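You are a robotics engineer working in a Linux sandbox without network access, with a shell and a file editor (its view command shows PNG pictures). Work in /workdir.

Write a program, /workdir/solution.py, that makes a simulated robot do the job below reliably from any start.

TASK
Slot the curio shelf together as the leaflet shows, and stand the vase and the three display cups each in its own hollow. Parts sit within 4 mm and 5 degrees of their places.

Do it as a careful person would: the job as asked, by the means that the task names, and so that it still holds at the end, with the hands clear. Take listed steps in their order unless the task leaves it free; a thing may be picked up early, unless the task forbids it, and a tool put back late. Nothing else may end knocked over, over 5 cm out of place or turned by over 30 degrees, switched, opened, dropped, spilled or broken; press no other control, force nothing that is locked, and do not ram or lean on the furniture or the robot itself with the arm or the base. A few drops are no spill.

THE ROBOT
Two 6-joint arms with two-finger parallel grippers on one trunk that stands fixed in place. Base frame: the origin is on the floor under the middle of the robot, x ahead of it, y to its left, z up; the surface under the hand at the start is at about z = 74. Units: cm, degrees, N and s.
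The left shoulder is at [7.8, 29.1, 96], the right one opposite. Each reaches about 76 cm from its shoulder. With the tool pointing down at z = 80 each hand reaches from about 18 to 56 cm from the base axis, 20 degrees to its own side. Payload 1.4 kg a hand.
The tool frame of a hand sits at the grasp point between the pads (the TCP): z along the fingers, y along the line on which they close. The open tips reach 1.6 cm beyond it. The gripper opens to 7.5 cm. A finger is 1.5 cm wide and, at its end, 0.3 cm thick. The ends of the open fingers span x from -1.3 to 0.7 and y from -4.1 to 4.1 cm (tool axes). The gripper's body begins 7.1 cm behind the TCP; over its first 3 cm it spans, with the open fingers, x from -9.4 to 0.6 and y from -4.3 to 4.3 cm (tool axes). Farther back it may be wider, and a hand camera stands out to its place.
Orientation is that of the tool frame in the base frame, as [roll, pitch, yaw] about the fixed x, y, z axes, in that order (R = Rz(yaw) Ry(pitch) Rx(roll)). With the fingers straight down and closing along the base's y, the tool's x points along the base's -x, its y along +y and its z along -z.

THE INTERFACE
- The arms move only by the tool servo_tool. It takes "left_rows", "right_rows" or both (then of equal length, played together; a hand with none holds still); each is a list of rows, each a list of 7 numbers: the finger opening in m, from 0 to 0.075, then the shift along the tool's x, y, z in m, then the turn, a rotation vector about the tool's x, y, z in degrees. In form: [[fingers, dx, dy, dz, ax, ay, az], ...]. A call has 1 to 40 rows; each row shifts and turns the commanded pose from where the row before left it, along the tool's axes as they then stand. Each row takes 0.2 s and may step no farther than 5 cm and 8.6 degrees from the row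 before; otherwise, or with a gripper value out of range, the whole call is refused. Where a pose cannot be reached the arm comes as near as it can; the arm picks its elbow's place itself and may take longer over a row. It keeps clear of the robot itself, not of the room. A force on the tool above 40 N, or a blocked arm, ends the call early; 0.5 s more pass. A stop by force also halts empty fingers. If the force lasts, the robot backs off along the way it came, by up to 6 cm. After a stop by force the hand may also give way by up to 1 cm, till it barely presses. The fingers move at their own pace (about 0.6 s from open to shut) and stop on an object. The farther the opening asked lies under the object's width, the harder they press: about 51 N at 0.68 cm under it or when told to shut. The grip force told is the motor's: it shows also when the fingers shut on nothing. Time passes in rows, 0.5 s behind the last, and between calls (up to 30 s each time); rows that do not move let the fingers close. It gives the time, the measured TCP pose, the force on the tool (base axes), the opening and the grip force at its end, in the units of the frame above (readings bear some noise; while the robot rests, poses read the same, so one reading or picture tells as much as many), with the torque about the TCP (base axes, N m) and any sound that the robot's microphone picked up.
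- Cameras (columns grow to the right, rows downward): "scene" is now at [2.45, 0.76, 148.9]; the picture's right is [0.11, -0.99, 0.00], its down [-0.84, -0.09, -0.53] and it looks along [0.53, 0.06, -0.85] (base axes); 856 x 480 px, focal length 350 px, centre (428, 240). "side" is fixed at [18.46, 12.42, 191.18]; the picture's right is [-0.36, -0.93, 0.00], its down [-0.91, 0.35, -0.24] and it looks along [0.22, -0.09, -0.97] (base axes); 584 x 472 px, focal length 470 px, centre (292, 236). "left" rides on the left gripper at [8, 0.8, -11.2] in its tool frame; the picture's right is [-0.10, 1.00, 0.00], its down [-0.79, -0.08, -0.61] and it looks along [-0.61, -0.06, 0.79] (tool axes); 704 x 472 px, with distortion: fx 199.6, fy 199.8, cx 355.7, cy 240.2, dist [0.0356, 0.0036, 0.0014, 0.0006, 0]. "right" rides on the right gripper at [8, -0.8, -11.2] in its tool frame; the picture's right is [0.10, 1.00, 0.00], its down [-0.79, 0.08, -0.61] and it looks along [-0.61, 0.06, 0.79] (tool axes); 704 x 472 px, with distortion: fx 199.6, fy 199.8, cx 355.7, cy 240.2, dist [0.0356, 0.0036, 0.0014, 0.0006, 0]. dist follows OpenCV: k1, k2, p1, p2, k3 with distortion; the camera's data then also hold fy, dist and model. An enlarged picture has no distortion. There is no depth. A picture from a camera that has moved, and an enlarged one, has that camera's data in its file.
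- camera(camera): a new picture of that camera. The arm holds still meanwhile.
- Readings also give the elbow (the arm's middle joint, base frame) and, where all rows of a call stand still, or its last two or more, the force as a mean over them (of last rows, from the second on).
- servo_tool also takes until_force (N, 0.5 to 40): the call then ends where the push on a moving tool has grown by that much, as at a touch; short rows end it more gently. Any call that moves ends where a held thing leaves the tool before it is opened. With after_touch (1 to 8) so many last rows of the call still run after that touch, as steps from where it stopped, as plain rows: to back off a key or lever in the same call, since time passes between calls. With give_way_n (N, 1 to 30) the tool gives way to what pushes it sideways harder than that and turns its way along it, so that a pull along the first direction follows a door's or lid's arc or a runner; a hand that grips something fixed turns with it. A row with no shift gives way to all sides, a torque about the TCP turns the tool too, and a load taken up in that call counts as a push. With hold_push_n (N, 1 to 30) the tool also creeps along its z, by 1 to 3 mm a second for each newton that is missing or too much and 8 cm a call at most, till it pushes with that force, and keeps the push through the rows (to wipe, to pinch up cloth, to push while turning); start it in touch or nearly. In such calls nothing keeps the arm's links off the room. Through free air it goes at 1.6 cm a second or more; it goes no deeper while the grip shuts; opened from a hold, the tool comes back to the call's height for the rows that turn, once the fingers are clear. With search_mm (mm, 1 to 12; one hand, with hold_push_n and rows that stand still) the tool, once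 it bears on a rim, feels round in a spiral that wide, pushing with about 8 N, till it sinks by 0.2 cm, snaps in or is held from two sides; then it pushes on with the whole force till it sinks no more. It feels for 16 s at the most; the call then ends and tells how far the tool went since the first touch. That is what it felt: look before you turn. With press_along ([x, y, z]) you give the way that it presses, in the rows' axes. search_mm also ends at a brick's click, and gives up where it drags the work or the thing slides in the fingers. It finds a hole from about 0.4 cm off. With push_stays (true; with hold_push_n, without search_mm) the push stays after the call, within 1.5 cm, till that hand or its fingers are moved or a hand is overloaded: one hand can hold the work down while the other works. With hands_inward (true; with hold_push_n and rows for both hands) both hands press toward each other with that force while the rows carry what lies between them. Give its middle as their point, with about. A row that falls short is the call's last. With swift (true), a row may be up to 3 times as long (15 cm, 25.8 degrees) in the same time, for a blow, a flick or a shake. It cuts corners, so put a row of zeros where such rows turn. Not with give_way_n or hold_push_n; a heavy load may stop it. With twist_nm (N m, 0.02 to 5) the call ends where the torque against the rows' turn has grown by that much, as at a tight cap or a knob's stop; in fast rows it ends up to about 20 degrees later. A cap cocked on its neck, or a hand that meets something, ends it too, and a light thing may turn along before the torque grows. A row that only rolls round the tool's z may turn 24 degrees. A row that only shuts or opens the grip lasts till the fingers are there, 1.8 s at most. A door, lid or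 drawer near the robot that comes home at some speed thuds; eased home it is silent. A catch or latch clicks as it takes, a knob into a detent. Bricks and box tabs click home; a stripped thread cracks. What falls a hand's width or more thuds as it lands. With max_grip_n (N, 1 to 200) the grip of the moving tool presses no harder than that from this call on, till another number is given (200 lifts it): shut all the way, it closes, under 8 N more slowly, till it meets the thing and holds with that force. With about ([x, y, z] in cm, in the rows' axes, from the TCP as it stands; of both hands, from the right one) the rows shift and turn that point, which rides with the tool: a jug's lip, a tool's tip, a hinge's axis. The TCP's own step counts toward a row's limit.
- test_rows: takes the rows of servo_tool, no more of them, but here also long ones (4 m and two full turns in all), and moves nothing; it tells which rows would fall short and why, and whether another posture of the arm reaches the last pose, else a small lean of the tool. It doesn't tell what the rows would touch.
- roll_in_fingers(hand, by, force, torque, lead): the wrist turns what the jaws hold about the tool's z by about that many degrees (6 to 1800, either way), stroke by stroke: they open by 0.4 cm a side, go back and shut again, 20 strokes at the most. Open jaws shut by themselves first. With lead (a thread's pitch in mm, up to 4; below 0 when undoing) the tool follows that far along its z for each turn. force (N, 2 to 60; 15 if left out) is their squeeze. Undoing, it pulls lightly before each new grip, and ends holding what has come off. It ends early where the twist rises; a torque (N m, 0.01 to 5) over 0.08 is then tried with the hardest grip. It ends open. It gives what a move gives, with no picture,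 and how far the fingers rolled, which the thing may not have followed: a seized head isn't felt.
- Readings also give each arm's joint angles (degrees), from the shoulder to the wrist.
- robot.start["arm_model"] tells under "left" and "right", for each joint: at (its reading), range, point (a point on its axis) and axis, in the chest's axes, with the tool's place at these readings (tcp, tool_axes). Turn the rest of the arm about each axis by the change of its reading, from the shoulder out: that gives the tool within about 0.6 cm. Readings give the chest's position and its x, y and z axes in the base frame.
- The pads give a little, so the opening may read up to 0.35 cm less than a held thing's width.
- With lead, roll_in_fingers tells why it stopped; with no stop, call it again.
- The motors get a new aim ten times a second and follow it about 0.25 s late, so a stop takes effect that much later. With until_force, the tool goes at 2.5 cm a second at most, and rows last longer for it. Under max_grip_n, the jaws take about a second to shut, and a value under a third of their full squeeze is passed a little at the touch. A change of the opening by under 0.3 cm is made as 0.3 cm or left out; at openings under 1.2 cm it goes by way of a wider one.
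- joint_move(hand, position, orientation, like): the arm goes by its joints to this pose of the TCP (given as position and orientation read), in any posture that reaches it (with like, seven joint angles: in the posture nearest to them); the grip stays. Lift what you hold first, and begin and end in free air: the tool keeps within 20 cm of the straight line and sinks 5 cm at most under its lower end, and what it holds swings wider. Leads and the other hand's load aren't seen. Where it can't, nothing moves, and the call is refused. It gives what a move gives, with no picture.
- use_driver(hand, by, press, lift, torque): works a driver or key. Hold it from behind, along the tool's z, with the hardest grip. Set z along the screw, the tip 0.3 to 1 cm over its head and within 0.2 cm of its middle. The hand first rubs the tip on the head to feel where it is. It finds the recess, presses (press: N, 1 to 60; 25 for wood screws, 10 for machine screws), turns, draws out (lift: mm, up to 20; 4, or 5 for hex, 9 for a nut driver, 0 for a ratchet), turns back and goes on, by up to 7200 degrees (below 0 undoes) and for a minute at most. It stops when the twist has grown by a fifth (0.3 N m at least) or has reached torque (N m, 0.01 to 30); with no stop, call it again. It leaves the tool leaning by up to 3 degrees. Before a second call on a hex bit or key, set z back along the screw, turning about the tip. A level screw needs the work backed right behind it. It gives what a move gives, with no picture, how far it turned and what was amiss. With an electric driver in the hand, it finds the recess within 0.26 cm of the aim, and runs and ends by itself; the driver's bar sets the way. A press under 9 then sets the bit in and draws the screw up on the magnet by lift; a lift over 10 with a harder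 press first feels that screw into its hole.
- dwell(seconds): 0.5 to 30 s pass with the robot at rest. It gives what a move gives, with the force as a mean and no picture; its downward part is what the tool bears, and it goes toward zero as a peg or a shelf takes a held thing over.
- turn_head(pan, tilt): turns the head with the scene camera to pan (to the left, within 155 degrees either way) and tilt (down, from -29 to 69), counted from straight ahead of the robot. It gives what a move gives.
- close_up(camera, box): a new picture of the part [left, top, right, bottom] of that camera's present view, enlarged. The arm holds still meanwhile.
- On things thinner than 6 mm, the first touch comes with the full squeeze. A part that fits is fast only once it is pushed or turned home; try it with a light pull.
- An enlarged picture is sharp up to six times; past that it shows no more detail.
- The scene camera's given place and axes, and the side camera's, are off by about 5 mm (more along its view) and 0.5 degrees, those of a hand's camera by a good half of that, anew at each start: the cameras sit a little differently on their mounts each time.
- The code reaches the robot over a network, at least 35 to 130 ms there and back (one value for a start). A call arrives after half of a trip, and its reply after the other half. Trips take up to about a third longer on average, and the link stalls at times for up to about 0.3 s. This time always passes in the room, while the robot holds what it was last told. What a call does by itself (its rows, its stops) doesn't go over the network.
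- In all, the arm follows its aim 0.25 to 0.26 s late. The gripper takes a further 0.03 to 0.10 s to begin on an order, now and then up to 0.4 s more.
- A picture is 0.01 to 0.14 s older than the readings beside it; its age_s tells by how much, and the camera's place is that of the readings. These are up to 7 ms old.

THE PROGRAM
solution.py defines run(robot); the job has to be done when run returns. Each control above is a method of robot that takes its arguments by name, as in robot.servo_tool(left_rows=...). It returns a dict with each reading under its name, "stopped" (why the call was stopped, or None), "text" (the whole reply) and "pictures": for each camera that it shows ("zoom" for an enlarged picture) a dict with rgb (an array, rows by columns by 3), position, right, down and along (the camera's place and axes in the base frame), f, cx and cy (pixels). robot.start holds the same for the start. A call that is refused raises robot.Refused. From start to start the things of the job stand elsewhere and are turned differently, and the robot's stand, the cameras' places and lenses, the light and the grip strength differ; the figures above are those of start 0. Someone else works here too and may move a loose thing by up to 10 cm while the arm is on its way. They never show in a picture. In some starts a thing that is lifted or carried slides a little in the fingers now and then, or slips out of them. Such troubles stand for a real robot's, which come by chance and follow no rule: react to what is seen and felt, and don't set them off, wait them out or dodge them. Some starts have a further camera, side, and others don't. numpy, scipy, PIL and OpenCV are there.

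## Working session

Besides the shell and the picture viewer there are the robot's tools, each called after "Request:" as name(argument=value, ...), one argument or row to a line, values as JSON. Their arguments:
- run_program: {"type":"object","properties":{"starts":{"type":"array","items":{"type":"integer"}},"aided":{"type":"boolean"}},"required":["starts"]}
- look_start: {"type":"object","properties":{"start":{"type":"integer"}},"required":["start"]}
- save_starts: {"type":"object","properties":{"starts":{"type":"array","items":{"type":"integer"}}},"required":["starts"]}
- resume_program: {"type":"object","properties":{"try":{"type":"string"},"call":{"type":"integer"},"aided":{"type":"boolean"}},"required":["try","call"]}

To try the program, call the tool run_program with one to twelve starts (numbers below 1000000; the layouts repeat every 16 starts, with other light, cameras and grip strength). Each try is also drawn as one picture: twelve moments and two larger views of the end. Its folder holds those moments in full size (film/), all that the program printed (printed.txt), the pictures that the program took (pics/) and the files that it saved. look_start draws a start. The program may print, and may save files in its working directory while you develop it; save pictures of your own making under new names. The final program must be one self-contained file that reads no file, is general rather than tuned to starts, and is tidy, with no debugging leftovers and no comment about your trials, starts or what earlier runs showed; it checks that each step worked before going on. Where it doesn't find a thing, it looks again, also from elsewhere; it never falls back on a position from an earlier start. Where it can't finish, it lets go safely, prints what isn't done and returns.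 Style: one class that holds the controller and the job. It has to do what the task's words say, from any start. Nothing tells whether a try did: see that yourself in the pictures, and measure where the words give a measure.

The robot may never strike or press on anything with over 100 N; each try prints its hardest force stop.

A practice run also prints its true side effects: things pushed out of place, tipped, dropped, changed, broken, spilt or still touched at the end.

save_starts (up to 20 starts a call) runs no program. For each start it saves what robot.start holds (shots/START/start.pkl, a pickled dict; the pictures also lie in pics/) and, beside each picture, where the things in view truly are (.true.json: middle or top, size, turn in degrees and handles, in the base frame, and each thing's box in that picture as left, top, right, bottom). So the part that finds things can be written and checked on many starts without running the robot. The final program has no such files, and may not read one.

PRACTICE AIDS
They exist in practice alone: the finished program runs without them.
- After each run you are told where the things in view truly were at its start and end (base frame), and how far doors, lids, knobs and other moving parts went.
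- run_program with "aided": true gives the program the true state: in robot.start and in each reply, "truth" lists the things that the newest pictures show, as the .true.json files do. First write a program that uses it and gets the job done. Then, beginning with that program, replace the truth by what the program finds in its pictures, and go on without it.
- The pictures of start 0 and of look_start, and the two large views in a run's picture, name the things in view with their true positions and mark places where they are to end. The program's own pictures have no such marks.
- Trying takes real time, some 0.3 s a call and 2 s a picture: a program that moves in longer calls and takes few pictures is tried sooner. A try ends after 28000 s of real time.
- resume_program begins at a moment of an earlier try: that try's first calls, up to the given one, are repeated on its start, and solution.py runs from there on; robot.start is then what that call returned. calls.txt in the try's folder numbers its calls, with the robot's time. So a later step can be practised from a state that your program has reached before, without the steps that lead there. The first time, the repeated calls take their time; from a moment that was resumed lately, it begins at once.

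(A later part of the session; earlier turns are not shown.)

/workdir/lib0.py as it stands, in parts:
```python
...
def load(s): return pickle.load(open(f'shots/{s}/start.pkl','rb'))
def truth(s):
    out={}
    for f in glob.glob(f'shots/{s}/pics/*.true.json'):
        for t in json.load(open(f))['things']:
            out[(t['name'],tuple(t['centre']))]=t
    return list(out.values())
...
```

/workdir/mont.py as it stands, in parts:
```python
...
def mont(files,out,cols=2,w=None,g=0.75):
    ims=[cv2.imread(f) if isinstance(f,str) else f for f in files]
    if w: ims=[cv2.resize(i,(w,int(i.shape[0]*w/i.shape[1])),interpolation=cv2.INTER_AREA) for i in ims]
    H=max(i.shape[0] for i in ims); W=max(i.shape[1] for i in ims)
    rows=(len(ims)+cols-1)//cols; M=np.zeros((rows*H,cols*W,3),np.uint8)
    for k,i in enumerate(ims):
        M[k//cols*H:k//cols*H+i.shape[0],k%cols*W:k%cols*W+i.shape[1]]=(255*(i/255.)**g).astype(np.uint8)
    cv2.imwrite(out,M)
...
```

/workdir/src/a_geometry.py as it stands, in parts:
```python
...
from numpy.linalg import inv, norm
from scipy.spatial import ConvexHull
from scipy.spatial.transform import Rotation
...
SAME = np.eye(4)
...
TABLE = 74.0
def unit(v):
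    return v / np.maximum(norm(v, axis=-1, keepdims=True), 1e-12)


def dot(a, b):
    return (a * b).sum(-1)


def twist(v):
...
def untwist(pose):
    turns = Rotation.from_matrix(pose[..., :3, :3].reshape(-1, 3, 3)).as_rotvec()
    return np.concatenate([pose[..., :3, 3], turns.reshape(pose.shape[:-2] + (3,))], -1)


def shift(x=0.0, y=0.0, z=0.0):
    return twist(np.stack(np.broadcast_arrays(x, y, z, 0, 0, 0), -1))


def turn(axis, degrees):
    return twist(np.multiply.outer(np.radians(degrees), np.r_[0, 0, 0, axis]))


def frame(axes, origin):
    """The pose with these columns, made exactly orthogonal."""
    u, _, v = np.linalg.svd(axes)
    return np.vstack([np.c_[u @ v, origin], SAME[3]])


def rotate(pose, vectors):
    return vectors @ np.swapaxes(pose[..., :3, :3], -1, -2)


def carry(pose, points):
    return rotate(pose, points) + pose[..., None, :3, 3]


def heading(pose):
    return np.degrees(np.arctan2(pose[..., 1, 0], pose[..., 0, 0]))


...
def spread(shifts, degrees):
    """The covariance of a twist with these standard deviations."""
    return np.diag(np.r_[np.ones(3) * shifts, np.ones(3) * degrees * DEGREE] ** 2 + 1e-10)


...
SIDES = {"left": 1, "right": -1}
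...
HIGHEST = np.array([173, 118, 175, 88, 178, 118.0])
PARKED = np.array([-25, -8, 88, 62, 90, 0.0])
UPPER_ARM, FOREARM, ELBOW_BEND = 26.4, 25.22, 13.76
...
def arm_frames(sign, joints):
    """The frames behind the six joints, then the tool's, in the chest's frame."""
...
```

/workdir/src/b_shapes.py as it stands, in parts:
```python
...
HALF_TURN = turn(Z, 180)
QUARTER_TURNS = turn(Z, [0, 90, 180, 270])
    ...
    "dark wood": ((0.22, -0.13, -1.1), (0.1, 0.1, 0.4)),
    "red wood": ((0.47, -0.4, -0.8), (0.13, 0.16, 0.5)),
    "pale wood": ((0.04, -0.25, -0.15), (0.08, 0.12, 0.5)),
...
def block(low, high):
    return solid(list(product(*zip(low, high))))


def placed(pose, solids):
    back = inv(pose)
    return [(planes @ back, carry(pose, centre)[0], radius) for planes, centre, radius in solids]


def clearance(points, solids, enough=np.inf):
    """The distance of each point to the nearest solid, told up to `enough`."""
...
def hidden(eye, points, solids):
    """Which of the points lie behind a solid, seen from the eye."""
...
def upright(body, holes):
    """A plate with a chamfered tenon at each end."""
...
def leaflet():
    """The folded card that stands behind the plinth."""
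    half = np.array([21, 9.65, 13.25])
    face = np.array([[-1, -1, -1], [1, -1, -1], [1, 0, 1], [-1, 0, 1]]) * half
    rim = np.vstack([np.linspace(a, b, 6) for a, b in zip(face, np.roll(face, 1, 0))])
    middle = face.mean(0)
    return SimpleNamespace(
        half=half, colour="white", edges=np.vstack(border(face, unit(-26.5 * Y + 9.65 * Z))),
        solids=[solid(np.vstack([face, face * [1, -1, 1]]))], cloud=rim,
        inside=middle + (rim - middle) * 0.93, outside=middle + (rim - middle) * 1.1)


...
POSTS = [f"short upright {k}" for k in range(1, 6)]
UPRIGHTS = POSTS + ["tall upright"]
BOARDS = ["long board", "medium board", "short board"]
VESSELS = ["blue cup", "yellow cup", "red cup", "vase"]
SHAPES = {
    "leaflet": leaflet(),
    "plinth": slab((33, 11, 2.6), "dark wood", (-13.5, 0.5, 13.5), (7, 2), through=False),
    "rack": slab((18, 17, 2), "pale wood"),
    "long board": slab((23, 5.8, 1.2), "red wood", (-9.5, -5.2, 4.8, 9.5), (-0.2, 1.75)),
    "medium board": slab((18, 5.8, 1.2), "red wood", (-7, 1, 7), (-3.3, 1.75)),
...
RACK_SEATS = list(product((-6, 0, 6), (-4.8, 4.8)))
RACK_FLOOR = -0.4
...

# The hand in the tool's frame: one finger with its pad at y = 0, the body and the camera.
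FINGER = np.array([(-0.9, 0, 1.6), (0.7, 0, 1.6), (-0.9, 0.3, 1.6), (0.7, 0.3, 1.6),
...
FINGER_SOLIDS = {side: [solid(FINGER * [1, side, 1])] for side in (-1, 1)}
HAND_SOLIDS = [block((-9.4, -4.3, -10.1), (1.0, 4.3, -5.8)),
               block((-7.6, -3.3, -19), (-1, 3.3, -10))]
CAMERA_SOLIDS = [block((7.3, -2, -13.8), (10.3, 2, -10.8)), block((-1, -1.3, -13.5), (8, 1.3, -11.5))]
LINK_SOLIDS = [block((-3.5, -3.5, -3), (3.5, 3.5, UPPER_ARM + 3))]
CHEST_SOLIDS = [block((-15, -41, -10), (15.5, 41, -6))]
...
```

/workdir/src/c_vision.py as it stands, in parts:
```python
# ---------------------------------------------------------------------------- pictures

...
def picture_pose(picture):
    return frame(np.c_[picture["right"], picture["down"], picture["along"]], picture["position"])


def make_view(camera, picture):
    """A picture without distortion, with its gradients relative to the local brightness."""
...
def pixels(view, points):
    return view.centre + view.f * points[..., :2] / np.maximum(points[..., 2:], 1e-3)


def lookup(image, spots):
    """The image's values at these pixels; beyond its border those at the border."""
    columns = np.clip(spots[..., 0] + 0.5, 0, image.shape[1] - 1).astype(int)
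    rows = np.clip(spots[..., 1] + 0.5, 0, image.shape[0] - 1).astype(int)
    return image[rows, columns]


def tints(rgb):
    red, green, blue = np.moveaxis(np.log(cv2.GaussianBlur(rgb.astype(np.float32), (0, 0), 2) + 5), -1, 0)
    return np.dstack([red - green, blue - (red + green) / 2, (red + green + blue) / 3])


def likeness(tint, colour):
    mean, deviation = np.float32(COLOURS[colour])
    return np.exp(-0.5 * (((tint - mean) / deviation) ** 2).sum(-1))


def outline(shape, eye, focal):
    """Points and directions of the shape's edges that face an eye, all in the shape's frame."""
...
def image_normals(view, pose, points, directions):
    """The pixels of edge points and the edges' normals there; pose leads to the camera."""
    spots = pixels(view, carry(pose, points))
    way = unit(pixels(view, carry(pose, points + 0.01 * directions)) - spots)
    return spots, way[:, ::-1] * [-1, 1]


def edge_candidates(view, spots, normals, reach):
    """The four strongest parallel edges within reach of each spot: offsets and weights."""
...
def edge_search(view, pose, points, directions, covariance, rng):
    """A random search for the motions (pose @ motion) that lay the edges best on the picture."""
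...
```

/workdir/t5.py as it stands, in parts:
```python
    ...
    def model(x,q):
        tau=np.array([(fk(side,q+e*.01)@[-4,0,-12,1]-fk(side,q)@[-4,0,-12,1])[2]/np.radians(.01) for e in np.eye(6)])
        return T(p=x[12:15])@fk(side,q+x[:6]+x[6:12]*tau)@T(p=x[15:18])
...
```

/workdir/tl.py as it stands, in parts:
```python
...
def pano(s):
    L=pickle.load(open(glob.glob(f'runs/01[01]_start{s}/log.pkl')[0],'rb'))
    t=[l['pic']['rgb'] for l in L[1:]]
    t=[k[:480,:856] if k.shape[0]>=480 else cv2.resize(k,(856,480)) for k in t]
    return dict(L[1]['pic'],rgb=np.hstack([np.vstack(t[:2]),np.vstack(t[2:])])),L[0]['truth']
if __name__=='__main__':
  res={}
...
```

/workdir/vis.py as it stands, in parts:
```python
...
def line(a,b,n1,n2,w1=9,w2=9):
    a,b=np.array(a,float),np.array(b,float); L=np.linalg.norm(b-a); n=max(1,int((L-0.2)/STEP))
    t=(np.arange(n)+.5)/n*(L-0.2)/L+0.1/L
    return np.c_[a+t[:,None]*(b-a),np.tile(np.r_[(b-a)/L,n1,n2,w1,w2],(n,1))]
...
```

View /workdir/v/a.png

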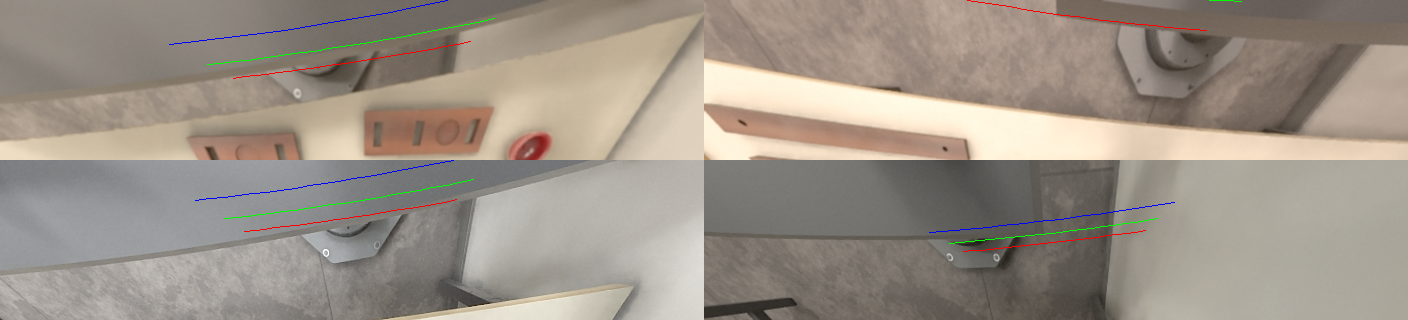

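```bash
cd /workdir && sed -i 's/CHEST_SOLIDS = .*/CHEST_SOLIDS = [block((-15, -41, -10), (15.8, 41, -6.3))]/' src/b_shapes.py && cat > src/e_world.py <<'EOF'
# ---------------------------------------------------------------------------- the job

ANCHORED = spread(0, 0)
RESTING = spread((0.1, 0.1, 0), (0, 0, 0.3))
NUDGED = spread((0.5, 0.5, 0), (0, 0, 3))
WORK_AREA = np.array(list(product((17, 88), (-48, 62), (TABLE,))), float)
TABLE_GRID = np.stack(np.meshgrid(np.arange(12, 96.0), np.arange(-50, 70.0), TABLE,
                                  indexing="ij"), -1)[:, :, 0]


class CurioShelfJob:
    """Keeps a model of the table in step with the cameras and builds the shelf in it."""

    def __init__(self, robot):
        self.robot = robot
        self.reading = robot.start
        self.rng = np.random.default_rng(0)
        self.chest = frame(np.transpose(self.reading["chest axes"]), self.reading["chest position"])
        self.local, self.parent = {}, {}
        self.arms = {side: self.new_arm(side) for side in SIDES}
        for side in SIDES:
            self.put(side, self.hand_pose(side))
            self.put(f"{side} camera", CAMERA_MOUNTS[side], side)
        self.room = [block((-100, -200, 0), (200, 200, TABLE))] + placed(self.chest, CHEST_SOLIDS)
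        self.elbow_room = None
        self.built = []

    # ------------------------------------------------------------------ the model

    def put(self, name, local, parent=None):
        self.local[name], self.parent[name] = local, parent

    def chain(self, name):
        return [name] + self.chain(self.parent[name]) if name else []

    def pose(self, name):
        return self.pose(self.parent[name]) @ self.local[name] if name else SAME

    def attach(self, name, parent):
        self.put(name, inv(self.pose(parent)) @ self.pose(name), parent)

    def forget(self, name):
        for other in self.family(name):
            del self.local[other], self.parent[other]

    def parts(self):
        return [name for name in self.local if name in SHAPES]

    def family(self, name):
        """The part and all that stands in it or on it."""
        return [other for other in self.parts() if name in self.chain(other)]

    def solids(self, without=()):
        return [s for name in self.parts() if name not in without
                for s in placed(self.pose(name), SHAPES[name].solids)]

    def arm_solids(self, side, with_camera=True):
        arm, hand = self.arms[side], self.pose(side)
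        solids = placed(hand, HAND_SOLIDS + CAMERA_SOLIDS * with_camera)
        for way, finger in FINGER_SOLIDS.items():
            solids += placed(hand @ shift(y=way * self.reading[f"{side}_width"] / 2), finger)
        links = self.chest @ arm_frames(arm.sign, arm.joints)
        return (solids + placed(links[1], LINK_SOLIDS)
                + placed(links[2] @ turn(Y, -ELBOW_BEND), LINK_SOLIDS))

    def blinds(self, camera, without=()):
        """All that can stand in this camera's way."""
        return self.solids(without) + self.room[1:2] + [
            s for side in SIDES for s in self.arm_solids(side, self.parent[camera] != side)]

    # ------------------------------------------------------------------ fitting to pictures

    def visible_edges(self, view, names):
        """For each part, well spaced points and directions of the edges that the view shows."""
        camera, found = self.pose(view.camera), {}
        for name in names:
            relative = inv(camera) @ self.pose(name)
            points, directions = outline(SHAPES[name], inv(relative)[:3, 3], view.f)
            seen = carry(relative, points)
            spots = pixels(view, seen)
            framed = np.flatnonzero((seen[:, 2] > 2) & ((spots > 4) & (spots < view.size - 5)).all(1))
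            kept = framed[np.unique((spots[framed] // 5) @ [1, 4096], return_index=True)[1]]
            found[name] = points[kept], directions[kept]
        spots = [carry(self.pose(name), found[name][0]) for name in names]
        behind = hidden(camera[:3, 3], np.vstack(spots), self.blinds(view.camera))
        masks = np.split(~behind, np.cumsum([len(s) for s in spots]))
        return {name: (found[name][0][m], found[name][1][m])
                for name, m in zip(names, masks) if m.sum() > 2}

    def moves(self, name, part, view):
        """1 if moving the frame `name` moves the part in the view, -1 if it moves the camera."""
        return (name in self.chain(part)) - (name in self.chain(view.camera))

    def match_edges(self, views, names, reach):
        """Where the pictures have edges near those of the parts that these frames move."""
        matches = []
        for view in views:
            subjects = [p for p in self.parts() if any(self.moves(n, p, view) for n in names)]
            edges = self.visible_edges(view, subjects) if subjects else {}
            for part, (points, directions) in edges.items():
                relative = inv(self.pose(view.camera)) @ self.pose(part)
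                spots, normals = image_normals(view, relative, points, directions)
                offsets, weights = edge_candidates(view, spots, normals, reach)
                matches.append((view, part, points, normals,
                                dot(spots, normals)[:, None] + offsets, weights))
        return matches

    def fit(self, views, priors, reaches=(6, 3, 2)):
        """Moves the frames in `priors`, as far as their covariances allow, till the model's
        edges lie on the pictured ones. Gives each part's count of met and of expected edge
        points, and each frame's remaining covariance."""
        names, start = list(priors), dict(self.local)
        slots = {name: slice(6 * k, 6 * k + 6) for k, name in enumerate(names)}
        firmness = block_diag(*[inv(priors[name]) for name in names])
        for reach in reaches:
            matches = self.match_edges(views, names, reach)
            for scale in np.maximum(reach * np.array([0.6, 0.45, 0.35]), 0.8):
                drift = untwist(np.array([inv(start[n]) @ self.local[n] for n in names])).ravel()
                normal, pull, hits = firmness.copy(), -firmness @ drift, {}
                for view, part, points, normals, places, weights in matches:
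                    camera, world = self.pose(view.camera), carry(self.pose(part), points)
                    seen = carry(inv(camera), world)
                    misses = places - dot(pixels(view, seen), normals)[:, None]
                    met = ((weights > 0.15) & (np.abs(misses) < 1.3)).any(1)
                    hits[part] = hits.get(part, 0) + np.array([met.sum(), len(met)])
                    weights = weights / (1 + (misses / scale) ** 2) ** 2 / (2 * scale) ** 2
                    miss = np.take_along_axis(misses, weights.argmax(1)[:, None], 1)[:, 0]
                    slope = rotate(camera, view.f / seen[:, 2:] * np.c_[
                        normals, -dot(normals, seen[:, :2]) / seen[:, 2]])
                    columns, rows = [], []
                    for name in filter(lambda n: self.moves(n, part, view), names):
                        back = inv(self.pose(name))
                        push = self.moves(name, part, view) * rotate(back, slope)
                        rows += [push, np.cross(carry(back, world), push)]
                        columns += range(slots[name].start, slots[name].stop)
                    rows = np.hstack(rows)
                    weighted = rows.T * weights.max(1)
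                    normal[np.ix_(columns, columns)] += weighted @ rows
                    pull[columns] += weighted @ miss
                for name, step in zip(names, twist(np.linalg.solve(normal, pull).reshape(-1, 6))):
                    self.local[name] = self.local[name] @ step
        covariance = inv(normal)
        return SimpleNamespace(hits=hits, covariance={n: covariance[s, s] for n, s in slots.items()})

    @staticmethod
    def agreement(result, names=None):
        """The share of the expected edge points that a fit has met."""
        met, expected = sum((h for n, h in result.hits.items() if names is None or n in names),
                            np.zeros(2))
        return met / (expected + 10)

    def best_fit(self, views, priors, name, starts, judged=None):
        """Fits from each of these local poses of one frame and keeps the best outcome."""
        before, outcomes = dict(self.local), []
        for start in starts:
            self.local = {**before, name: start}
            result = self.fit(views, priors)
            outcomes.append((self.agreement(result, judged), self.local, result))
        _, self.local, result = max(outcomes, key=lambda outcome: outcome[0])
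        return result

    def guesses(self, view, name, covariance, count=2):
        """Local poses of a frame, within the covariance, at which the view's edges fit well."""
        subjects = [p for p in self.parts() if self.moves(name, p, view)]
        edges = self.visible_edges(view, subjects) if subjects else {}
        if not edges:
            return []
        relative = {p: inv(self.pose(name)) @ self.pose(p) for p in edges}
        points = np.vstack([carry(relative[p], e[0]) for p, e in edges.items()])
        directions = np.vstack([rotate(relative[p], e[1]) for p, e in edges.items()])
        some = self.rng.permutation(len(points))[:200]
        motions = edge_search(view, inv(self.pose(view.camera)) @ self.pose(name),
                              points[some], directions[some], covariance, self.rng)[:count]
        return list(self.local[name] @ (inv(motions) if name in self.chain(view.camera) else motions))

    # ------------------------------------------------------------------ finding things

    def zoom(self, camera, box):
        reply = self.robot.close_up(camera=camera, box=[float(v) for v in box])
        return reply["pictures"]["zoom"]

    def panorama(self):
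        """The work area, put together from four enlarged pictures of the head's camera."""
        whole, tiles = self.overview, []
        corners = pixels(whole, carry(inv(self.pose("scene")), WORK_AREA))
        low, high = np.maximum(corners.min(0), 0), np.minimum(corners.max(0), whole.size)
        gain = (1.96 * whole.size / (high - low)).min()
        span = whole.size / gain
        rgb = np.zeros((*(gain * (high - low)).astype(int)[::-1], 3), np.uint8)
        focal, centre = gain * whole.f, gain * (whole.centre + 0.5 - low)
        for corner in product(*zip(low, np.maximum(high - span, 0))):
            tile = self.zoom("scene", [*corner, *(corner + span)])
            ratio = focal / tile["f"]
            offset = centre - 0.5 - ratio * (np.array([tile["cx"], tile["cy"]]) - 0.5)
            cv2.warpAffine(tile["rgb"], np.c_[ratio * np.eye(2), offset], rgb.shape[1::-1], rgb,
                           cv2.INTER_LINEAR, cv2.BORDER_TRANSPARENT)
        return make_view("scene", {"rgb": rgb, "f": focal, "cx": centre[0], "cy": centre[1]})

    def spots(self, view, points):
        return pixels(view, carry(inv(self.pose(view.camera)), points))

    def table_tints(self, view):
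        """The view's tints, measured against those of the bare table."""
        tint, ground = tints(view.rgb), TABLE_GRID[18:50, 35:90].reshape(-1, 3)
        spots = self.spots(view, ground)
        bare = ((spots > 0) & (spots < view.size)).all(1) & ~hidden(
            self.pose(view.camera)[:3, 3], ground, self.blinds(view.camera))
        samples = lookup(tint, spots[bare] if bare.any() else spots)
        return tint - np.median(samples[samples[:, 2] >= np.median(samples[:, 2])], 0)

    def map_table(self, view, tint):
        """Finds the wall beside the table, and how far each spot is from anything unknown."""
        eye, cells = self.pose(view.camera)[:3, 3], TABLE_GRID.shape[:2]
        bare = np.uint8(likeness(lookup(tint, self.spots(view, TABLE_GRID)), "table") > 0.1)
        labels = cv2.connectedComponents(cv2.morphologyEx(bare, cv2.MORPH_OPEN, np.ones((3, 3))))[1]
        bare = labels == np.bincount(labels[labels > 0]).argmax()
        wall = np.median([row[on, 1].max() for row, on in zip(TABLE_GRID, bare) if on.sum() > 3])
        self.room[2:] = [block((-100, wall + 0.5, 0), (200, wall + 50, 200))]
        top = cv2.fillConvexPoly(np.zeros(cells, np.uint8), cv2.convexHull(
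            np.argwhere(bare)[:, ::-1].astype(np.int32)), 1)
        known = hidden(eye, TABLE_GRID.reshape(-1, 3), self.solids(without=["leaflet"]))
        known = cv2.dilate(np.uint8(known.reshape(cells)), np.ones((5, 5)))
        self.elbow_room = cv2.distanceTransform(top & (bare | known), cv2.DIST_L2, 5) - 1

    def room_at(self, points):
        return lookup(self.elbow_room, (points - TABLE_GRID[0, 0])[..., 1::-1])

    def colour_candidates(self, name, view, tint, count):
        """The resting poses on the table at which the view best has the part's colour."""
        shape, eye = SHAPES[name], self.pose(view.camera)[:3, 3]
        like = likeness(tint, shape.colour)
        like[[0, -1]] = like[:, [0, -1]] = 0
        nearby = cv2.dilate(like, np.ones((15, 15)))
        poses, scores = [], []
        for rest, yaws in rests(name):
            ground = TABLE_GRID.reshape(-1, 3)
            if name != "leaflet":
                ground = ground[self.room_at(ground) > -0.5] if name == "vase" else ground
            centres = ground + rest[:3, 3]
            open_ = (lookup(nearby, self.spots(view, centres)) > 0.3) & (
                clearance(centres, self.solids(), 3) > 0.5)
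            ground = ground[open_][~hidden(eye, centres[open_], self.solids())]
            for yaw in yaws:
                trials = shift(*ground.T) @ turn(Z, yaw) @ rest
                inside, outside = [lookup(like, self.spots(view, carry(trials, points))).mean(1)
                                   for points in (shape.inside, shape.outside)]
                best = np.argsort(0.7 * outside - inside)[:60]
                poses += list(trials[best])
                scores += list((inside - 0.7 * outside)[best])
        chosen = []
        for k in np.argsort(scores)[::-1]:
            if len(chosen) == count or scores[k] < max(0.12, 0.55 * max(scores)):
                break
            if all(norm(poses[k][:3, 3] - other[:3, 3]) > 2.5 for other in chosen):
                chosen.append(poses[k])
        return chosen

    def find(self, name, view, tint):
        """Looks for a part on the table and adds it to the model."""
        starts = []
        for pose in self.colour_candidates(name, view, tint, 3):
            self.put(name, pose)
            starts += self.guesses(view, name, self.planar(name, 0.8, 4))
        if starts:
            priors = {name: self.planar(name, 0.5, 3)}
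            self.best_fit([view], priors, name, starts)
            if self.agreement(self.settle_turn([view], name, priors), [name]) > 0.35:
                return True
        if name in self.local:
            self.forget(name)
        return False

    def planar(self, name, shifts, degrees):
        """The covariance, in its own frame, of a thing that can slide and spin on a level top."""
        back = self.pose(name)[:3, :3].T
        return block_diag(back, back) @ spread((shifts, shifts, 0.01), (0.02, 0.02, degrees)) \
            @ block_diag(back.T, back.T)

    def settle_turn(self, views, name, priors):
        """Tells which way round a part lies whose two ends are not alike."""
        turns = [SAME, HALF_TURN] if name in ("plinth", "long board", "medium board") else [SAME]
        return self.best_fit(views, priors, name, self.local[name] @ turns, [name])

    def find_uprights(self, view, tint):
        """Finds the rack, and the seat in it that holds the tall upright."""
        if not self.find("rack", view, tint):
            return False
        short, tall = [[shift(x, y, RACK_FLOOR + SHAPES[name].half[2]) for x, y in RACK_SEATS]
                       for name in UPRIGHTS[-2:]]
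        like, rack = likeness(tint, "red wood"), self.local["rack"]

        def wooden(name, seats):
            points = carry(self.local["rack"] @ seats, SHAPES[name].inside)
            return lookup(like, self.spots(view, points))

        fills = []
        for quarter in QUARTER_TURNS[:2]:
            self.local["rack"] = rack @ quarter
            fills.append(wooden(POSTS[0], short).mean())
        self.local["rack"] = rack @ QUARTER_TURNS[np.argmax(fills)]
        high = SHAPES["tall upright"].inside[:, 2] > 2
        seat = wooden("tall upright", tall)[:, high].mean(1).argmax()
        self.put("tall upright", tall[seat], "rack")
        for name, local in zip(POSTS, short[:seat] + short[seat + 1:]):
            self.put(name, local, "rack")
        result = self.best_fit([view], {"rack": NUDGED}, "rack", self.guesses(view, "rack", NUDGED, 3))
        if self.agreement(result, UPRIGHTS) < 0.35:
            self.forget("rack")
        return "rack" in self.local

    def survey(self, view):
        """Adds to the model whatever it lacks and the view shows."""
        tint = self.table_tints(view)
        for name in ["leaflet", "plinth", "rack"] + BOARDS + VESSELS + UPRIGHTS:
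            if name == "vase" and view.camera == "scene":
                self.map_table(view, tint)
            if name == "rack" and not any(n in self.local for n in UPRIGHTS):
                self.find_uprights(view, tint)
            elif name not in self.local:
                self.find(name, view, tint)
        if view.camera == "scene":
            free = {n: self.planar(n, 0.5, 2) for n in self.parts() if self.parent[n] is None}
            result = self.fit([view], {"scene": self.scene_doubt, **free}, (4, 2, 2))
            self.scene_doubt = result.covariance["scene"]
            self.map_table(view, tint)

EOF
python3 - <<'EOF'
import re
p='/workdir/src/b_shapes.py'; s=open(p).read()
s=s.replace('''# The hand in the tool's frame''','''
def rests(name):
    """The ways in which a part can rest on the table: its pose there and the yaws to try."""
    half = SHAPES[name].half
    standing, lying = shift(z=half[2]), shift(z=half[0]) @ turn(Y, 90)
    if name == "leaflet":
        return [(standing, range(-125, -54, 5))]
    if name == "vase":
        return [(standing, [0]), (lying, range(0, 360, 15))]
    if name in VESSELS:
        return [(standing, [0])]
    return [(lying if name in UPRIGHTS else standing, range(0, 180, 5))]


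# The hand in the tool's frame''')
open(p,'w').write(s)
p='/workdir/src/a_geometry.py'; s=open(p).read()
s=s.replace("from scipy.spatial import ConvexHull","from scipy.linalg import block_diag\nfrom scipy.spatial import ConvexHull").replace("PARKED = np.array([-25, -8, 88, 62, 90, 0.0])","PARKED = np.array([0, -10, 75, 50, 90, 0.0])")
open(p,'w').write(s)
EOF
cat > src/f_arms.py <<'EOF'
    # ------------------------------------------------------------------ the arms

    def new_arm(self, side):
        arm = SimpleNamespace(sign=SIDES[side])
        arm.joints = np.delete(self.reading[f"{side}_joint angles"], 2)
        return arm

    def hand_pose(self, side):
        return self.chest @ arm_frames(SIDES[side], self.arms[side].joints)[-1]
EOF
cat > build.py <<'EOF'
import glob,sys
src=''.join(open(f).read() for f in sorted(glob.glob('/workdir/src/*.py')))
open('/workdir/job.py','w').write(src)
EOF
cat > dbg.py <<'EOF'
import numpy as np, cv2
import job as J
np.set_printoptions(precision=2,suppress=True,linewidth=170)
def draw(j,view,z=1,names=None,g=.7):
    im=np.ascontiguousarray((255*(view.rgb/255.)**g).astype(np.uint8)[:,:,::-1])
    if z!=1: im=cv2.resize(im,None,fx=z,fy=z,interpolation=cv2.INTER_CUBIC if z>1 else cv2.INTER_AREA)
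    for n,(P,D) in j.visible_edges(view,names or j.parts()).items():
        for u in j.spots(view,J.carry(j.pose(n),P)):
            u=(u+.5)*z-.5; cv2.circle(im,(int(u[0]*16),int(u[1]*16)),10,(0,255,0),-1,cv2.LINE_AA,4)
    return im
TRUE={'plinth':'shelf plinth','long board':'long shelf board','medium board':'medium shelf board','short board':'short shelf board','vase':'bud vase','tall upright':'tall upright','rack':'slotted block'}
def true_of(j,n,tr):
    k=TRUE.get(n,'display cup' if 'cup' in n else n[:13]); c=[t for t in tr if t['name']==k]
    return min(c,key=lambda t:np.linalg.norm(t['centre']-j.pose(n)[:3,3])) if c else None
EOF
cat > ts.py <<'EOF'
import sys,time,pickle,glob; exec(open('build.py').read())
from dbg import *; from job import *; from tl import pano; from lib0 import load,truth; from mont import mont
from types import SimpleNamespace as NS
def surveyed(s):
    p,_=pano(s); st=load(s-16); L=pickle.load(open(glob.glob(f'runs/01[01]_start{s}/log.pkl')[0],'rb')); st.update(L[0]['read'])
    j=CurioShelfJob(NS(start=st)); j.put('scene',picture_pose(p)); j.scene_doubt=spread((.5,.5,1),.5)
    v=make_view('scene',p); j.survey(v); return j,v
if __name__=='__main__':
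  ims=[]
  for s in map(int,sys.argv[1:]):
    t0=time.time(); j,v=surveyed(s); t0=time.time()-t0; tr=truth(s-16)
    r=j.fit([v],{'scene':ANCHORED},(2,)); out=[]
    E={n:(j.pose(n)[:3,3]-true_of(j,n,tr)['centre'],(heading(j.pose(n))-true_of(j,n,tr)['yaw']+180)%360-180) for n in j.parts() if true_of(j,n,tr)}
    m=np.median([e[0] for e in E.values()],0)
    bad=[(n,(e[0]-m).round(1).tolist(),round(e[1])) for n,e in E.items() if norm(e[0]-m)>.6 or (n in('plinth','long board','medium board') and abs(e[1])>2)]
    print(s,'%.0fs'%t0,'off',m[:2],'wall %.1f'%(j.room[2][1][1]-25),'missing',[n for n in SHAPES if n not in j.local],'bad',bad,' '.join('%s%.2f'%(n[0],j.agreement(r,[n])) for n in j.parts()))
    ims.append(draw(j,v,.5)); pickle.dump((j.local,j.parent,j.room,j.elbow_room),open(f'v/model{s}.pkl','wb'))
  mont(ims,'v/a.png',g=1,cols=2)
EOF
python3 ts.py 16 20 27 28
```

```text
16 3s off [-0.78  0.13] wall 69.2 missing [] bad [] l0.68 p0.76 r0.76 t0.81 s0.78 s0.76 s0.81 s0.80 s0.79 l0.95 m0.95 s0.91 b0.84 y0.80 r0.72 v0.72
20 3s off [-0.33 -0.19] wall 69.2 missing [] bad [('vase', [2.3, 1.1, -2.4], -62)] l0.57 p0.76 r0.76 t0.82 s0.74 s0.79 s0.79 s0.76 s0.81 l0.95 m0.94 s0.80 b0.73 y0.76 r0.67 v0.41
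27 3s off [ 0.   -0.08] wall 69.2 missing [] bad [] l0.55 p0.77 r0.84 t0.82 s0.77 s0.76 s0.73 s0.69 s0.71 l0.91 m0.95 s0.92 b0.78 y0.81 r0.75 v0.82
28 4s off [ 0.58 -0.13] wall 69.2 missing [] bad [('short board', [4.2, 26.2, -0.0], 177)] l0.65 p0.75 r0.68 t0.72 s0.74 s0.72 s0.74 s0.69 s0.80 l0.95 m0.91 s0.33 b0.74 y0.84 r0.70 v0.80
```

View /workdir/v/a.png

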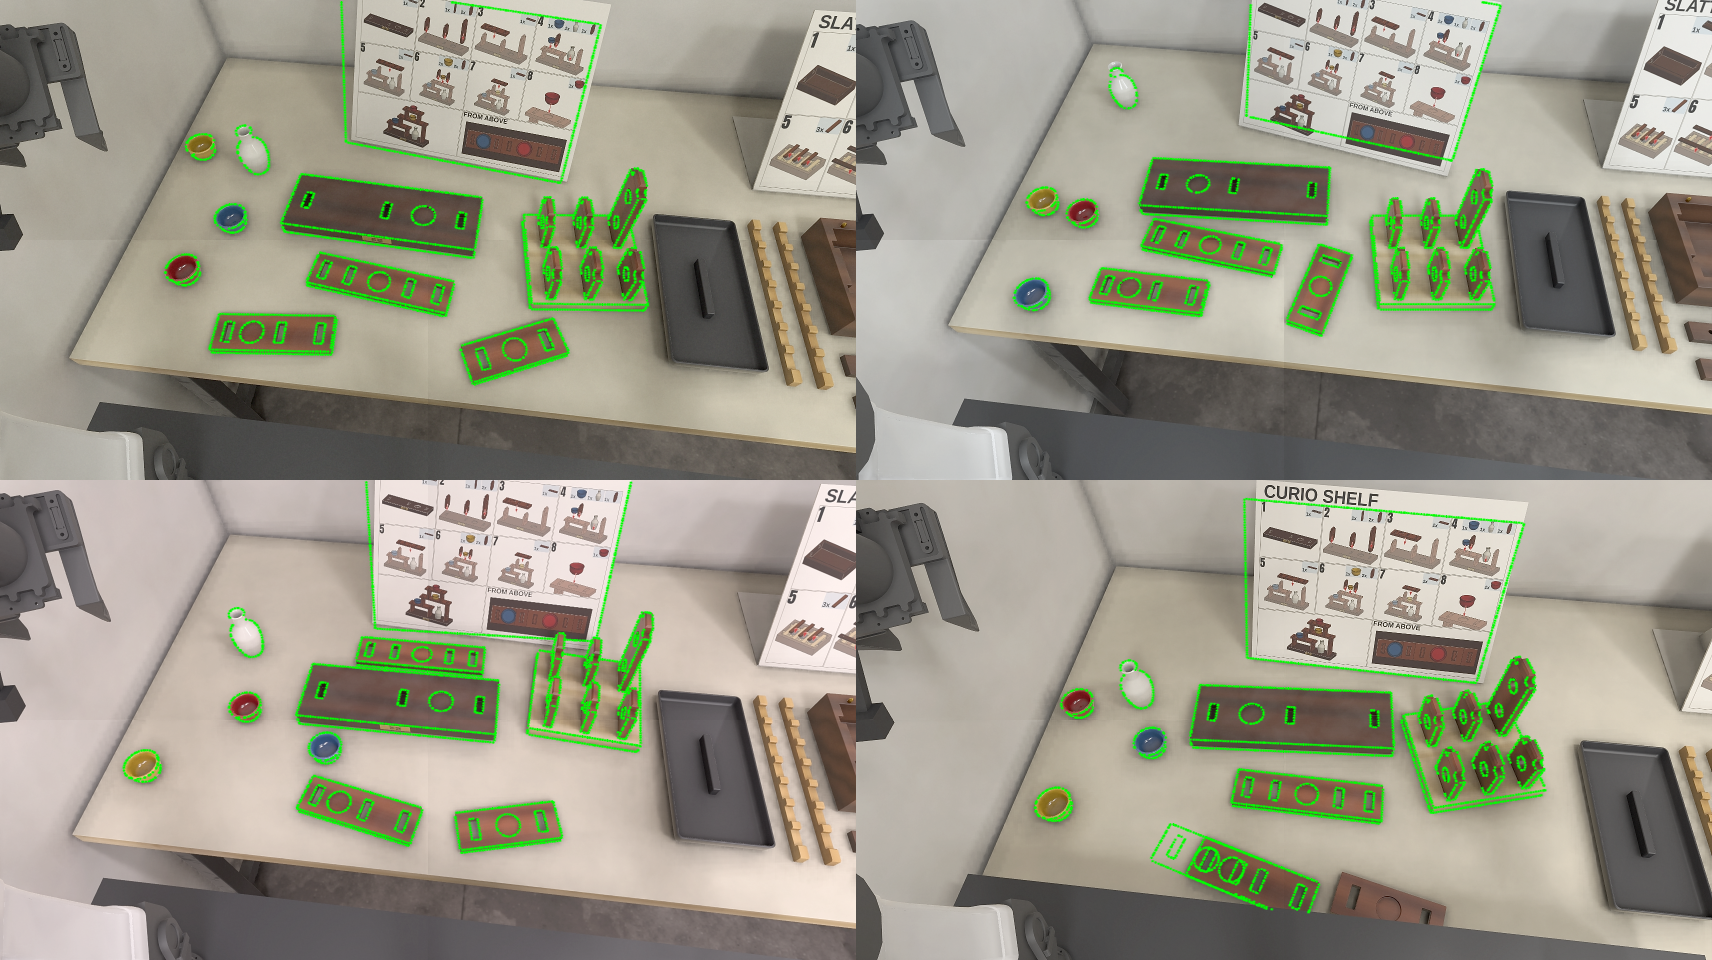

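```bash
cd /workdir && cat > tl2.py <<'EOF'
from ts import *
import job
from scipy.optimize import least_squares
for s in (19,28,26):
    j,v=surveyed(s); t=j.table_tints(v); m=np.uint8((t[...,2]>0.1)&(t[...,1]>.04)); m=cv2.morphologyEx(m,cv2.MORPH_CLOSE,np.ones((9,9)))
    n,lab=cv2.connectedComponents(m); u=j.spots(v,carry(j.pose('leaflet'),np.array([[-17,-8,-9.]])))[0].astype(int); k=np.bincount(lab[u[1]-30:u[1]+30,u[0]-30:u[0]+30].ravel())[1:].argmax()+1
    h=cv2.convexHull(np.argwhere(lab==k)[:,::-1].astype(np.int32)); c=cv2.approxPolyDP(h,12,True)[:,0]; print(s,c.tolist())
    if len(c)!=4: continue
    c=c[np.argsort(-c[:,1])]; c=np.r_[c[:2][np.argsort(c[:2,0])],c[2:][np.argsort(-c[2:,0])]]
    def res(x):
        P=np.array([[-x[3],0,0],[x[3],0,0],[x[3],x[4],x[5]],[-x[3],x[4],x[5]]])
        return (j.spots(v,carry(shift(x[0],x[1],74.2)@turn(Z,x[2]),P))-c).ravel()
    o=least_squares(res,[60,10,-90,21,9.6,26.5]); print(o.x,o.fun)
EOF
python3 tl2.py
```

```text
19 [[1147, 42], [1087, 381], [812, 362], [620, 281], [603, 0]]
28 [[1711, 0], [1711, 83], [1245, 379], [1109, 388], [794, 353], [801, 0]]
26 [[1289, 0], [1243, 310], [801, 331], [775, 0]]
[ 69.87  -5.2  -81.79  20.99  13.53  23.88] [-3.41 -3.64 -0.38  3.8   0.29 -6.04  3.    5.86]
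```

```bash
cd /workdir && python3 - <<'EOF'
import cv2,numpy as np
im=cv2.imread('v/pan19.png'); c=im[0:420,560:1200]; c=cv2.resize(c,None,fx=1.6,fy=1.6)
for x in range(600,1200,50): cv2.line(c,(int((x-560)*1.6),0),(int((x-560)*1.6),8),(0,0,255)); cv2.putText(c,str(x),(int((x-560)*1.6)-12,c.shape[0]-4),0,.4,(0,0,255))
cv2.imwrite('v/a.png',c)
EOF
```

```text
(no output)
```

View /workdir/v/a.png

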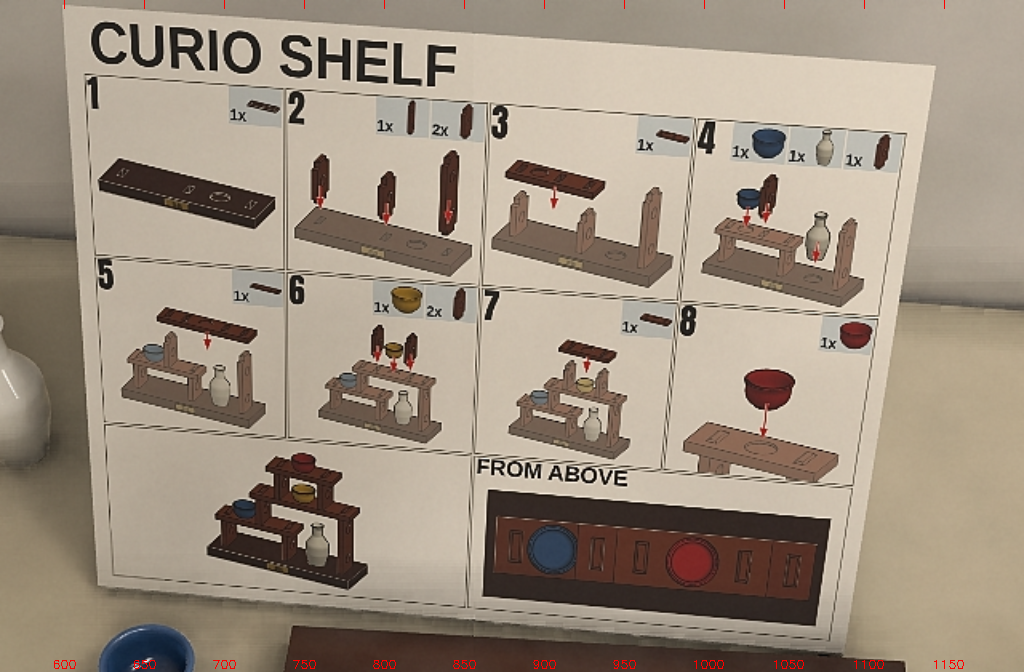

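```bash
cd /workdir && cat > tl2.py <<'EOF'
from ts import *
from scipy.optimize import least_squares
j,v=surveyed(19); c=np.array([[621,365.6],[1088,407],[1144.4,41.3],[600,3]])-.3
def res(x):
    P=np.array([[-x[3],0,0],[x[3],0,0],[x[3],x[4],x[5]],[-x[3],x[4],x[5]]])
    return (j.spots(v,carry(shift(x[0],x[1],74.1)@turn(Z,x[2]),P))-c).ravel()
o=least_squares(res,[60,10,-90,21,9.6,26.5]); print(o.x,o.fun)
EOF
python3 tl2.py
```

```text
[ 60.78  10.1  -90.61  21.21  15.35  25.95] [ 0.03 -0.4  -0.05  0.39  0.04 -0.45 -0.03  0.47]
```

```bash
cd /workdir && python3 - <<'EOF'
p='/workdir/src/b_shapes.py'; s=open(p).read()
s=s.replace('''    half = np.array([21, 9.65, 13.25])
    face = np.array([[-1, -1, -1], [1, -1, -1], [1, 0, 1], [-1, 0, 1]]) * half''','''    half = np.array([21.1, 9.65, 13.05])
    face = np.array([[-1, -1, -1], [1, -1, -1], [1, 0.58, 1], [-1, 0.58, 1]]) * half''')
s=s.replace("unit(-26.5 * Y + 9.65 * Z)","unit(Z - 1.7 * Y)").replace("np.vstack([face, face * [1, -1, 1]])","np.vstack([face, face[:2] * [1, -1, 1]])")
s=s.replace("inside=middle + (rim - middle) * 0.93, outside=middle + (rim - middle) * 1.1)","inside=middle + (rim - middle) * 0.96, outside=middle + (rim - middle) * 1.06)")
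s=s.replace("range(-125, -54, 5)","range(-124, -54, 2)")
open(p,'w').write(s)
p='/workdir/src/e_world.py'; s=open(p).read()
a=s.index("    def map_table"); b=s.index("    def find(self")
s=s[:a]+'''    def map_table(self, view, tint):
        """Finds the wall beside the table, and how far each spot is from anything unknown."""
        ground = lookup(tint, self.spots(view, TABLE_GRID))
        across = TABLE_GRID[0, :, 1]
        blueness = np.median(ground[18:68, :, 1], axis=0)
        wall = across[np.argmax((np.roll(blueness, -2) - np.roll(blueness, 1)) * (across > 30))]
        self.room[2:] = [block((-100, wall, 0), (200, wall + 50, 200))]
        bare = np.uint8((likeness(ground, "table") > 0.15) & (across < wall))
        labels = cv2.connectedComponents(cv2.morphologyEx(bare, cv2.MORPH_OPEN, np.ones((3, 3))))[1]
        bare = labels == np.bincount(labels[labels > 0]).argmax()
        top = cv2.fillConvexPoly(np.zeros(bare.shape, np.uint8), cv2.convexHull(
            np.argwhere(bare)[:, ::-1].astype(np.int32)), 1)
        known = hidden(self.pose(view.camera)[:3, 3], TABLE_GRID.reshape(-1, 3),
                       self.solids(without=["leaflet"]))
        known = cv2.dilate(np.uint8(known.reshape(bare.shape)), np.ones((5, 5)))
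        self.elbow_room = cv2.distanceTransform(top & (bare | known), cv2.DIST_L2, 5) - 1

    def covered(self, view):
        """The view's pixels that known things or the robot fill."""
        camera = self.pose(view.camera)
        grid = np.stack(np.meshgrid(*[np.arange(3, n, 6) for n in view.size]), -1)
        far = 200 * np.dstack([(grid - view.centre) / view.f, np.ones(grid.shape[:2])])
        mask = hidden(camera[:3, 3], carry(camera, far.reshape(-1, 3)), self.blinds(view.camera))
        return cv2.resize(np.uint8(mask.reshape(grid.shape[:2])), view.size) > 0

    def colour_candidates(self, name, view, tint):
        """The resting poses on the table at which the view best has the part's colour."""
        shape, covered = SHAPES[name], self.covered(view)
        like = likeness(tint, shape.colour) * ~covered
        like[[0, -1]] = like[:, [0, -1]] = 0
        nearby = cv2.dilate(like, np.ones((21, 21)))
        like[covered] = 0.25
        found = []
        for rest, yaws in rests(name):
            ground = TABLE_GRID.reshape(-1, 3)
            ground = ground[lookup(nearby, self.spots(view, ground + rest[:3, 3])) > 0.3]
            ground = ground[clearance(ground + rest[:3, 3], self.solids() + self.room[2:], 3) > 2]
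            poses = np.concatenate([shift(*ground.T) @ (turn(Z, yaw) @ rest) for yaw in yaws])
            scores = np.concatenate([
                lookup(like, self.spots(view, carry(some, shape.inside))).mean(1)
                - 0.7 * lookup(like, self.spots(view, carry(some, shape.outside))).mean(1)
                for some in np.split(poses, len(yaws))])
            for _ in range(3):
                if len(scores) and scores.max() > 0.12:
                    found.append((scores.max(), poses[scores.argmax()]))
                    scores[norm(poses[:, :3, 3] - found[-1][1][:3, 3], axis=1) < 2.5] = 0
        return [pose for score, pose in found if score > 0.6 * max(s for s, _ in found)]

'''+s[b:]
s=s.replace("self.colour_candidates(name, view, tint, 3)","self.colour_candidates(name, view, tint)")
s=s.replace('''            if name == "vase" and view.camera == "scene":
                self.map_table(view, tint)
''','')
s=s.replace('''        tint = self.table_tints(view)
        for name in ["leaflet"''','''        tint = self.table_tints(view)
        if view.camera == "scene":
            self.map_table(view, tint)
        for name in ["leaflet"''')
open(p,'w').write(s)
EOF
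python3 ts.py $(seq 16 31)
```

```text
16 4s off [-0.85  0.2 ] wall 58.0 missing [] bad [] l0.91 p0.69 r0.75 t0.71 s0.79 s0.76 s0.80 s0.78 s0.78 l0.95 m0.95 s0.93 b0.74 y0.79 r0.81 v0.65
17 4s off [-0.05  0.91] wall 49.0 missing [] bad [('red cup', [-0.6, 0.2, -0.0], 120)] l0.95 p0.68 r0.81 t0.62 s0.69 s0.71 s0.74 s0.80 s0.82 l0.95 m0.94 s0.90 b0.74 y0.82 r0.69 v0.76
18 4s off [ 1.  -0.2] wall 53.0 missing [] bad [('plinth', [-0.2, 3.7, -0.0], 180), ('yellow cup', [0.5, 0.5, -0.1], -170), ('red cup', [0.3, 0.5, -0.0], 30)] l0.95 p0.44 r0.80 t0.70 s0.71 s0.77 s0.78 s0.71 s0.83 l0.95 m0.95 s0.94 b0.79 y0.68 r0.79 v0.80
19 4s off [ 0.06 -0.14] wall 48.0 missing [] bad [] l0.67 p0.74 r0.90 t0.81 s0.79 s0.80 s0.79 s0.77 s0.75 l0.95 m0.96 s0.95 b0.83 y0.82 r0.83 v0.72
20 5s off [-0.55 -0.12] wall 58.0 missing [] bad [('vase', [-0.2, -0.6, 0.1], -15)] l0.71 p0.63 r0.71 t0.65 s0.70 s0.78 s0.79 s0.77 s0.78 l0.95 m0.94 s0.42 b0.74 y0.70 r0.67 v0.74
21 4s off [0.48 0.06] wall 48.0 missing [] bad [('long board', [-0.0, 0.4, 0.0], 180)] l0.92 p0.75 r0.90 t0.81 s0.70 s0.78 s0.74 s0.69 s0.68 l0.80 m0.95 s0.93 b0.65 y0.81 r0.76 v0.81
22 4s off [0.12 1.12] wall 54.0 missing [] bad [] l0.70 p0.78 r0.82 t0.78 s0.73 s0.74 s0.76 s0.82 s0.83 l0.95 m0.94 s0.91 b0.81 y0.78 r0.75 v0.72
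23 4s off [ 0.12 -0.01] wall 43.0 missing [] bad [] l0.94 p0.75 r0.90 t0.73 s0.74 s0.74 s0.76 s0.66 s0.80 l0.92 m0.92 s0.88 b0.78 y0.85 r0.77 v0.80
24 4s off [ 0.34 -0.56] wall 57.0 missing [] bad [] l0.91 p0.67 r0.76 t0.73 s0.74 s0.76 s0.79 s0.74 s0.84 l0.95 m0.96 s0.95 b0.84 y0.80 r0.73 v0.79
25 5s off [-0.32 -0.05] wall 43.0 missing ['rack', 'tall upright', 'short upright 1', 'short upright 2', 'short upright 3', 'short upright 4', 'short upright 5'] bad [('long board', [-0.1, 0.4, 0.0], 179)] l0.93 p0.61 l0.80 m0.94 s0.92 b0.61 y0.63 r0.69 v0.81
26 4s off [0.59 0.2 ] wall 48.0 missing [] bad [('long board', [-0.1, 0.4, 0.0], -180)] l0.94 p0.77 r0.81 t0.70 s0.74 s0.72 s0.77 s0.73 s0.78 l0.82 m0.93 s0.90 b0.77 y0.73 r0.82 v0.76
27 4s off [ 0.02 -0.09] wall 58.0 missing [] bad [] l0.91 p0.76 r0.86 t0.83 s0.78 s0.74 s0.71 s0.71 s0.71 l0.92 m0.95 s0.92 b0.78 y0.81 r0.73 v0.81
28 4s off [ 0.58 -0.11] wall 48.0 missing [] bad [] l0.97 p0.77 r0.71 t0.70 s0.74 s0.76 s0.69 s0.72 s0.76 l0.95 m0.92 s0.79 b0.78 y0.82 r0.75 v0.79
29 4s off [-0.64 -0.05] wall 58.0 missing [] bad [] l0.96 p0.80 r0.79 t0.78 s0.75 s0.82 s0.88 s0.79 s0.84 l0.95 m0.94 s0.94 b0.82 y0.81 r0.82 v0.79
30 4s off [-0.49 -0.11] wall 57.0 missing [] bad [] l0.96 p0.78 r0.89 t0.82 s0.80 s0.74 s0.75 s0.74 s0.73 l0.91 m0.94 s0.91 b0.74 y0.80 r0.69 v0.85
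31 4s off [-0.36  0.01] wall 53.0 missing [] bad [] l0.91 p0.78 r0.84 t0.78 s0.79 s0.74 s0.81 s0.72 s0.74 l0.94 m0.95 s0.89 b0.75 y0.82 r0.85 v0.77
```

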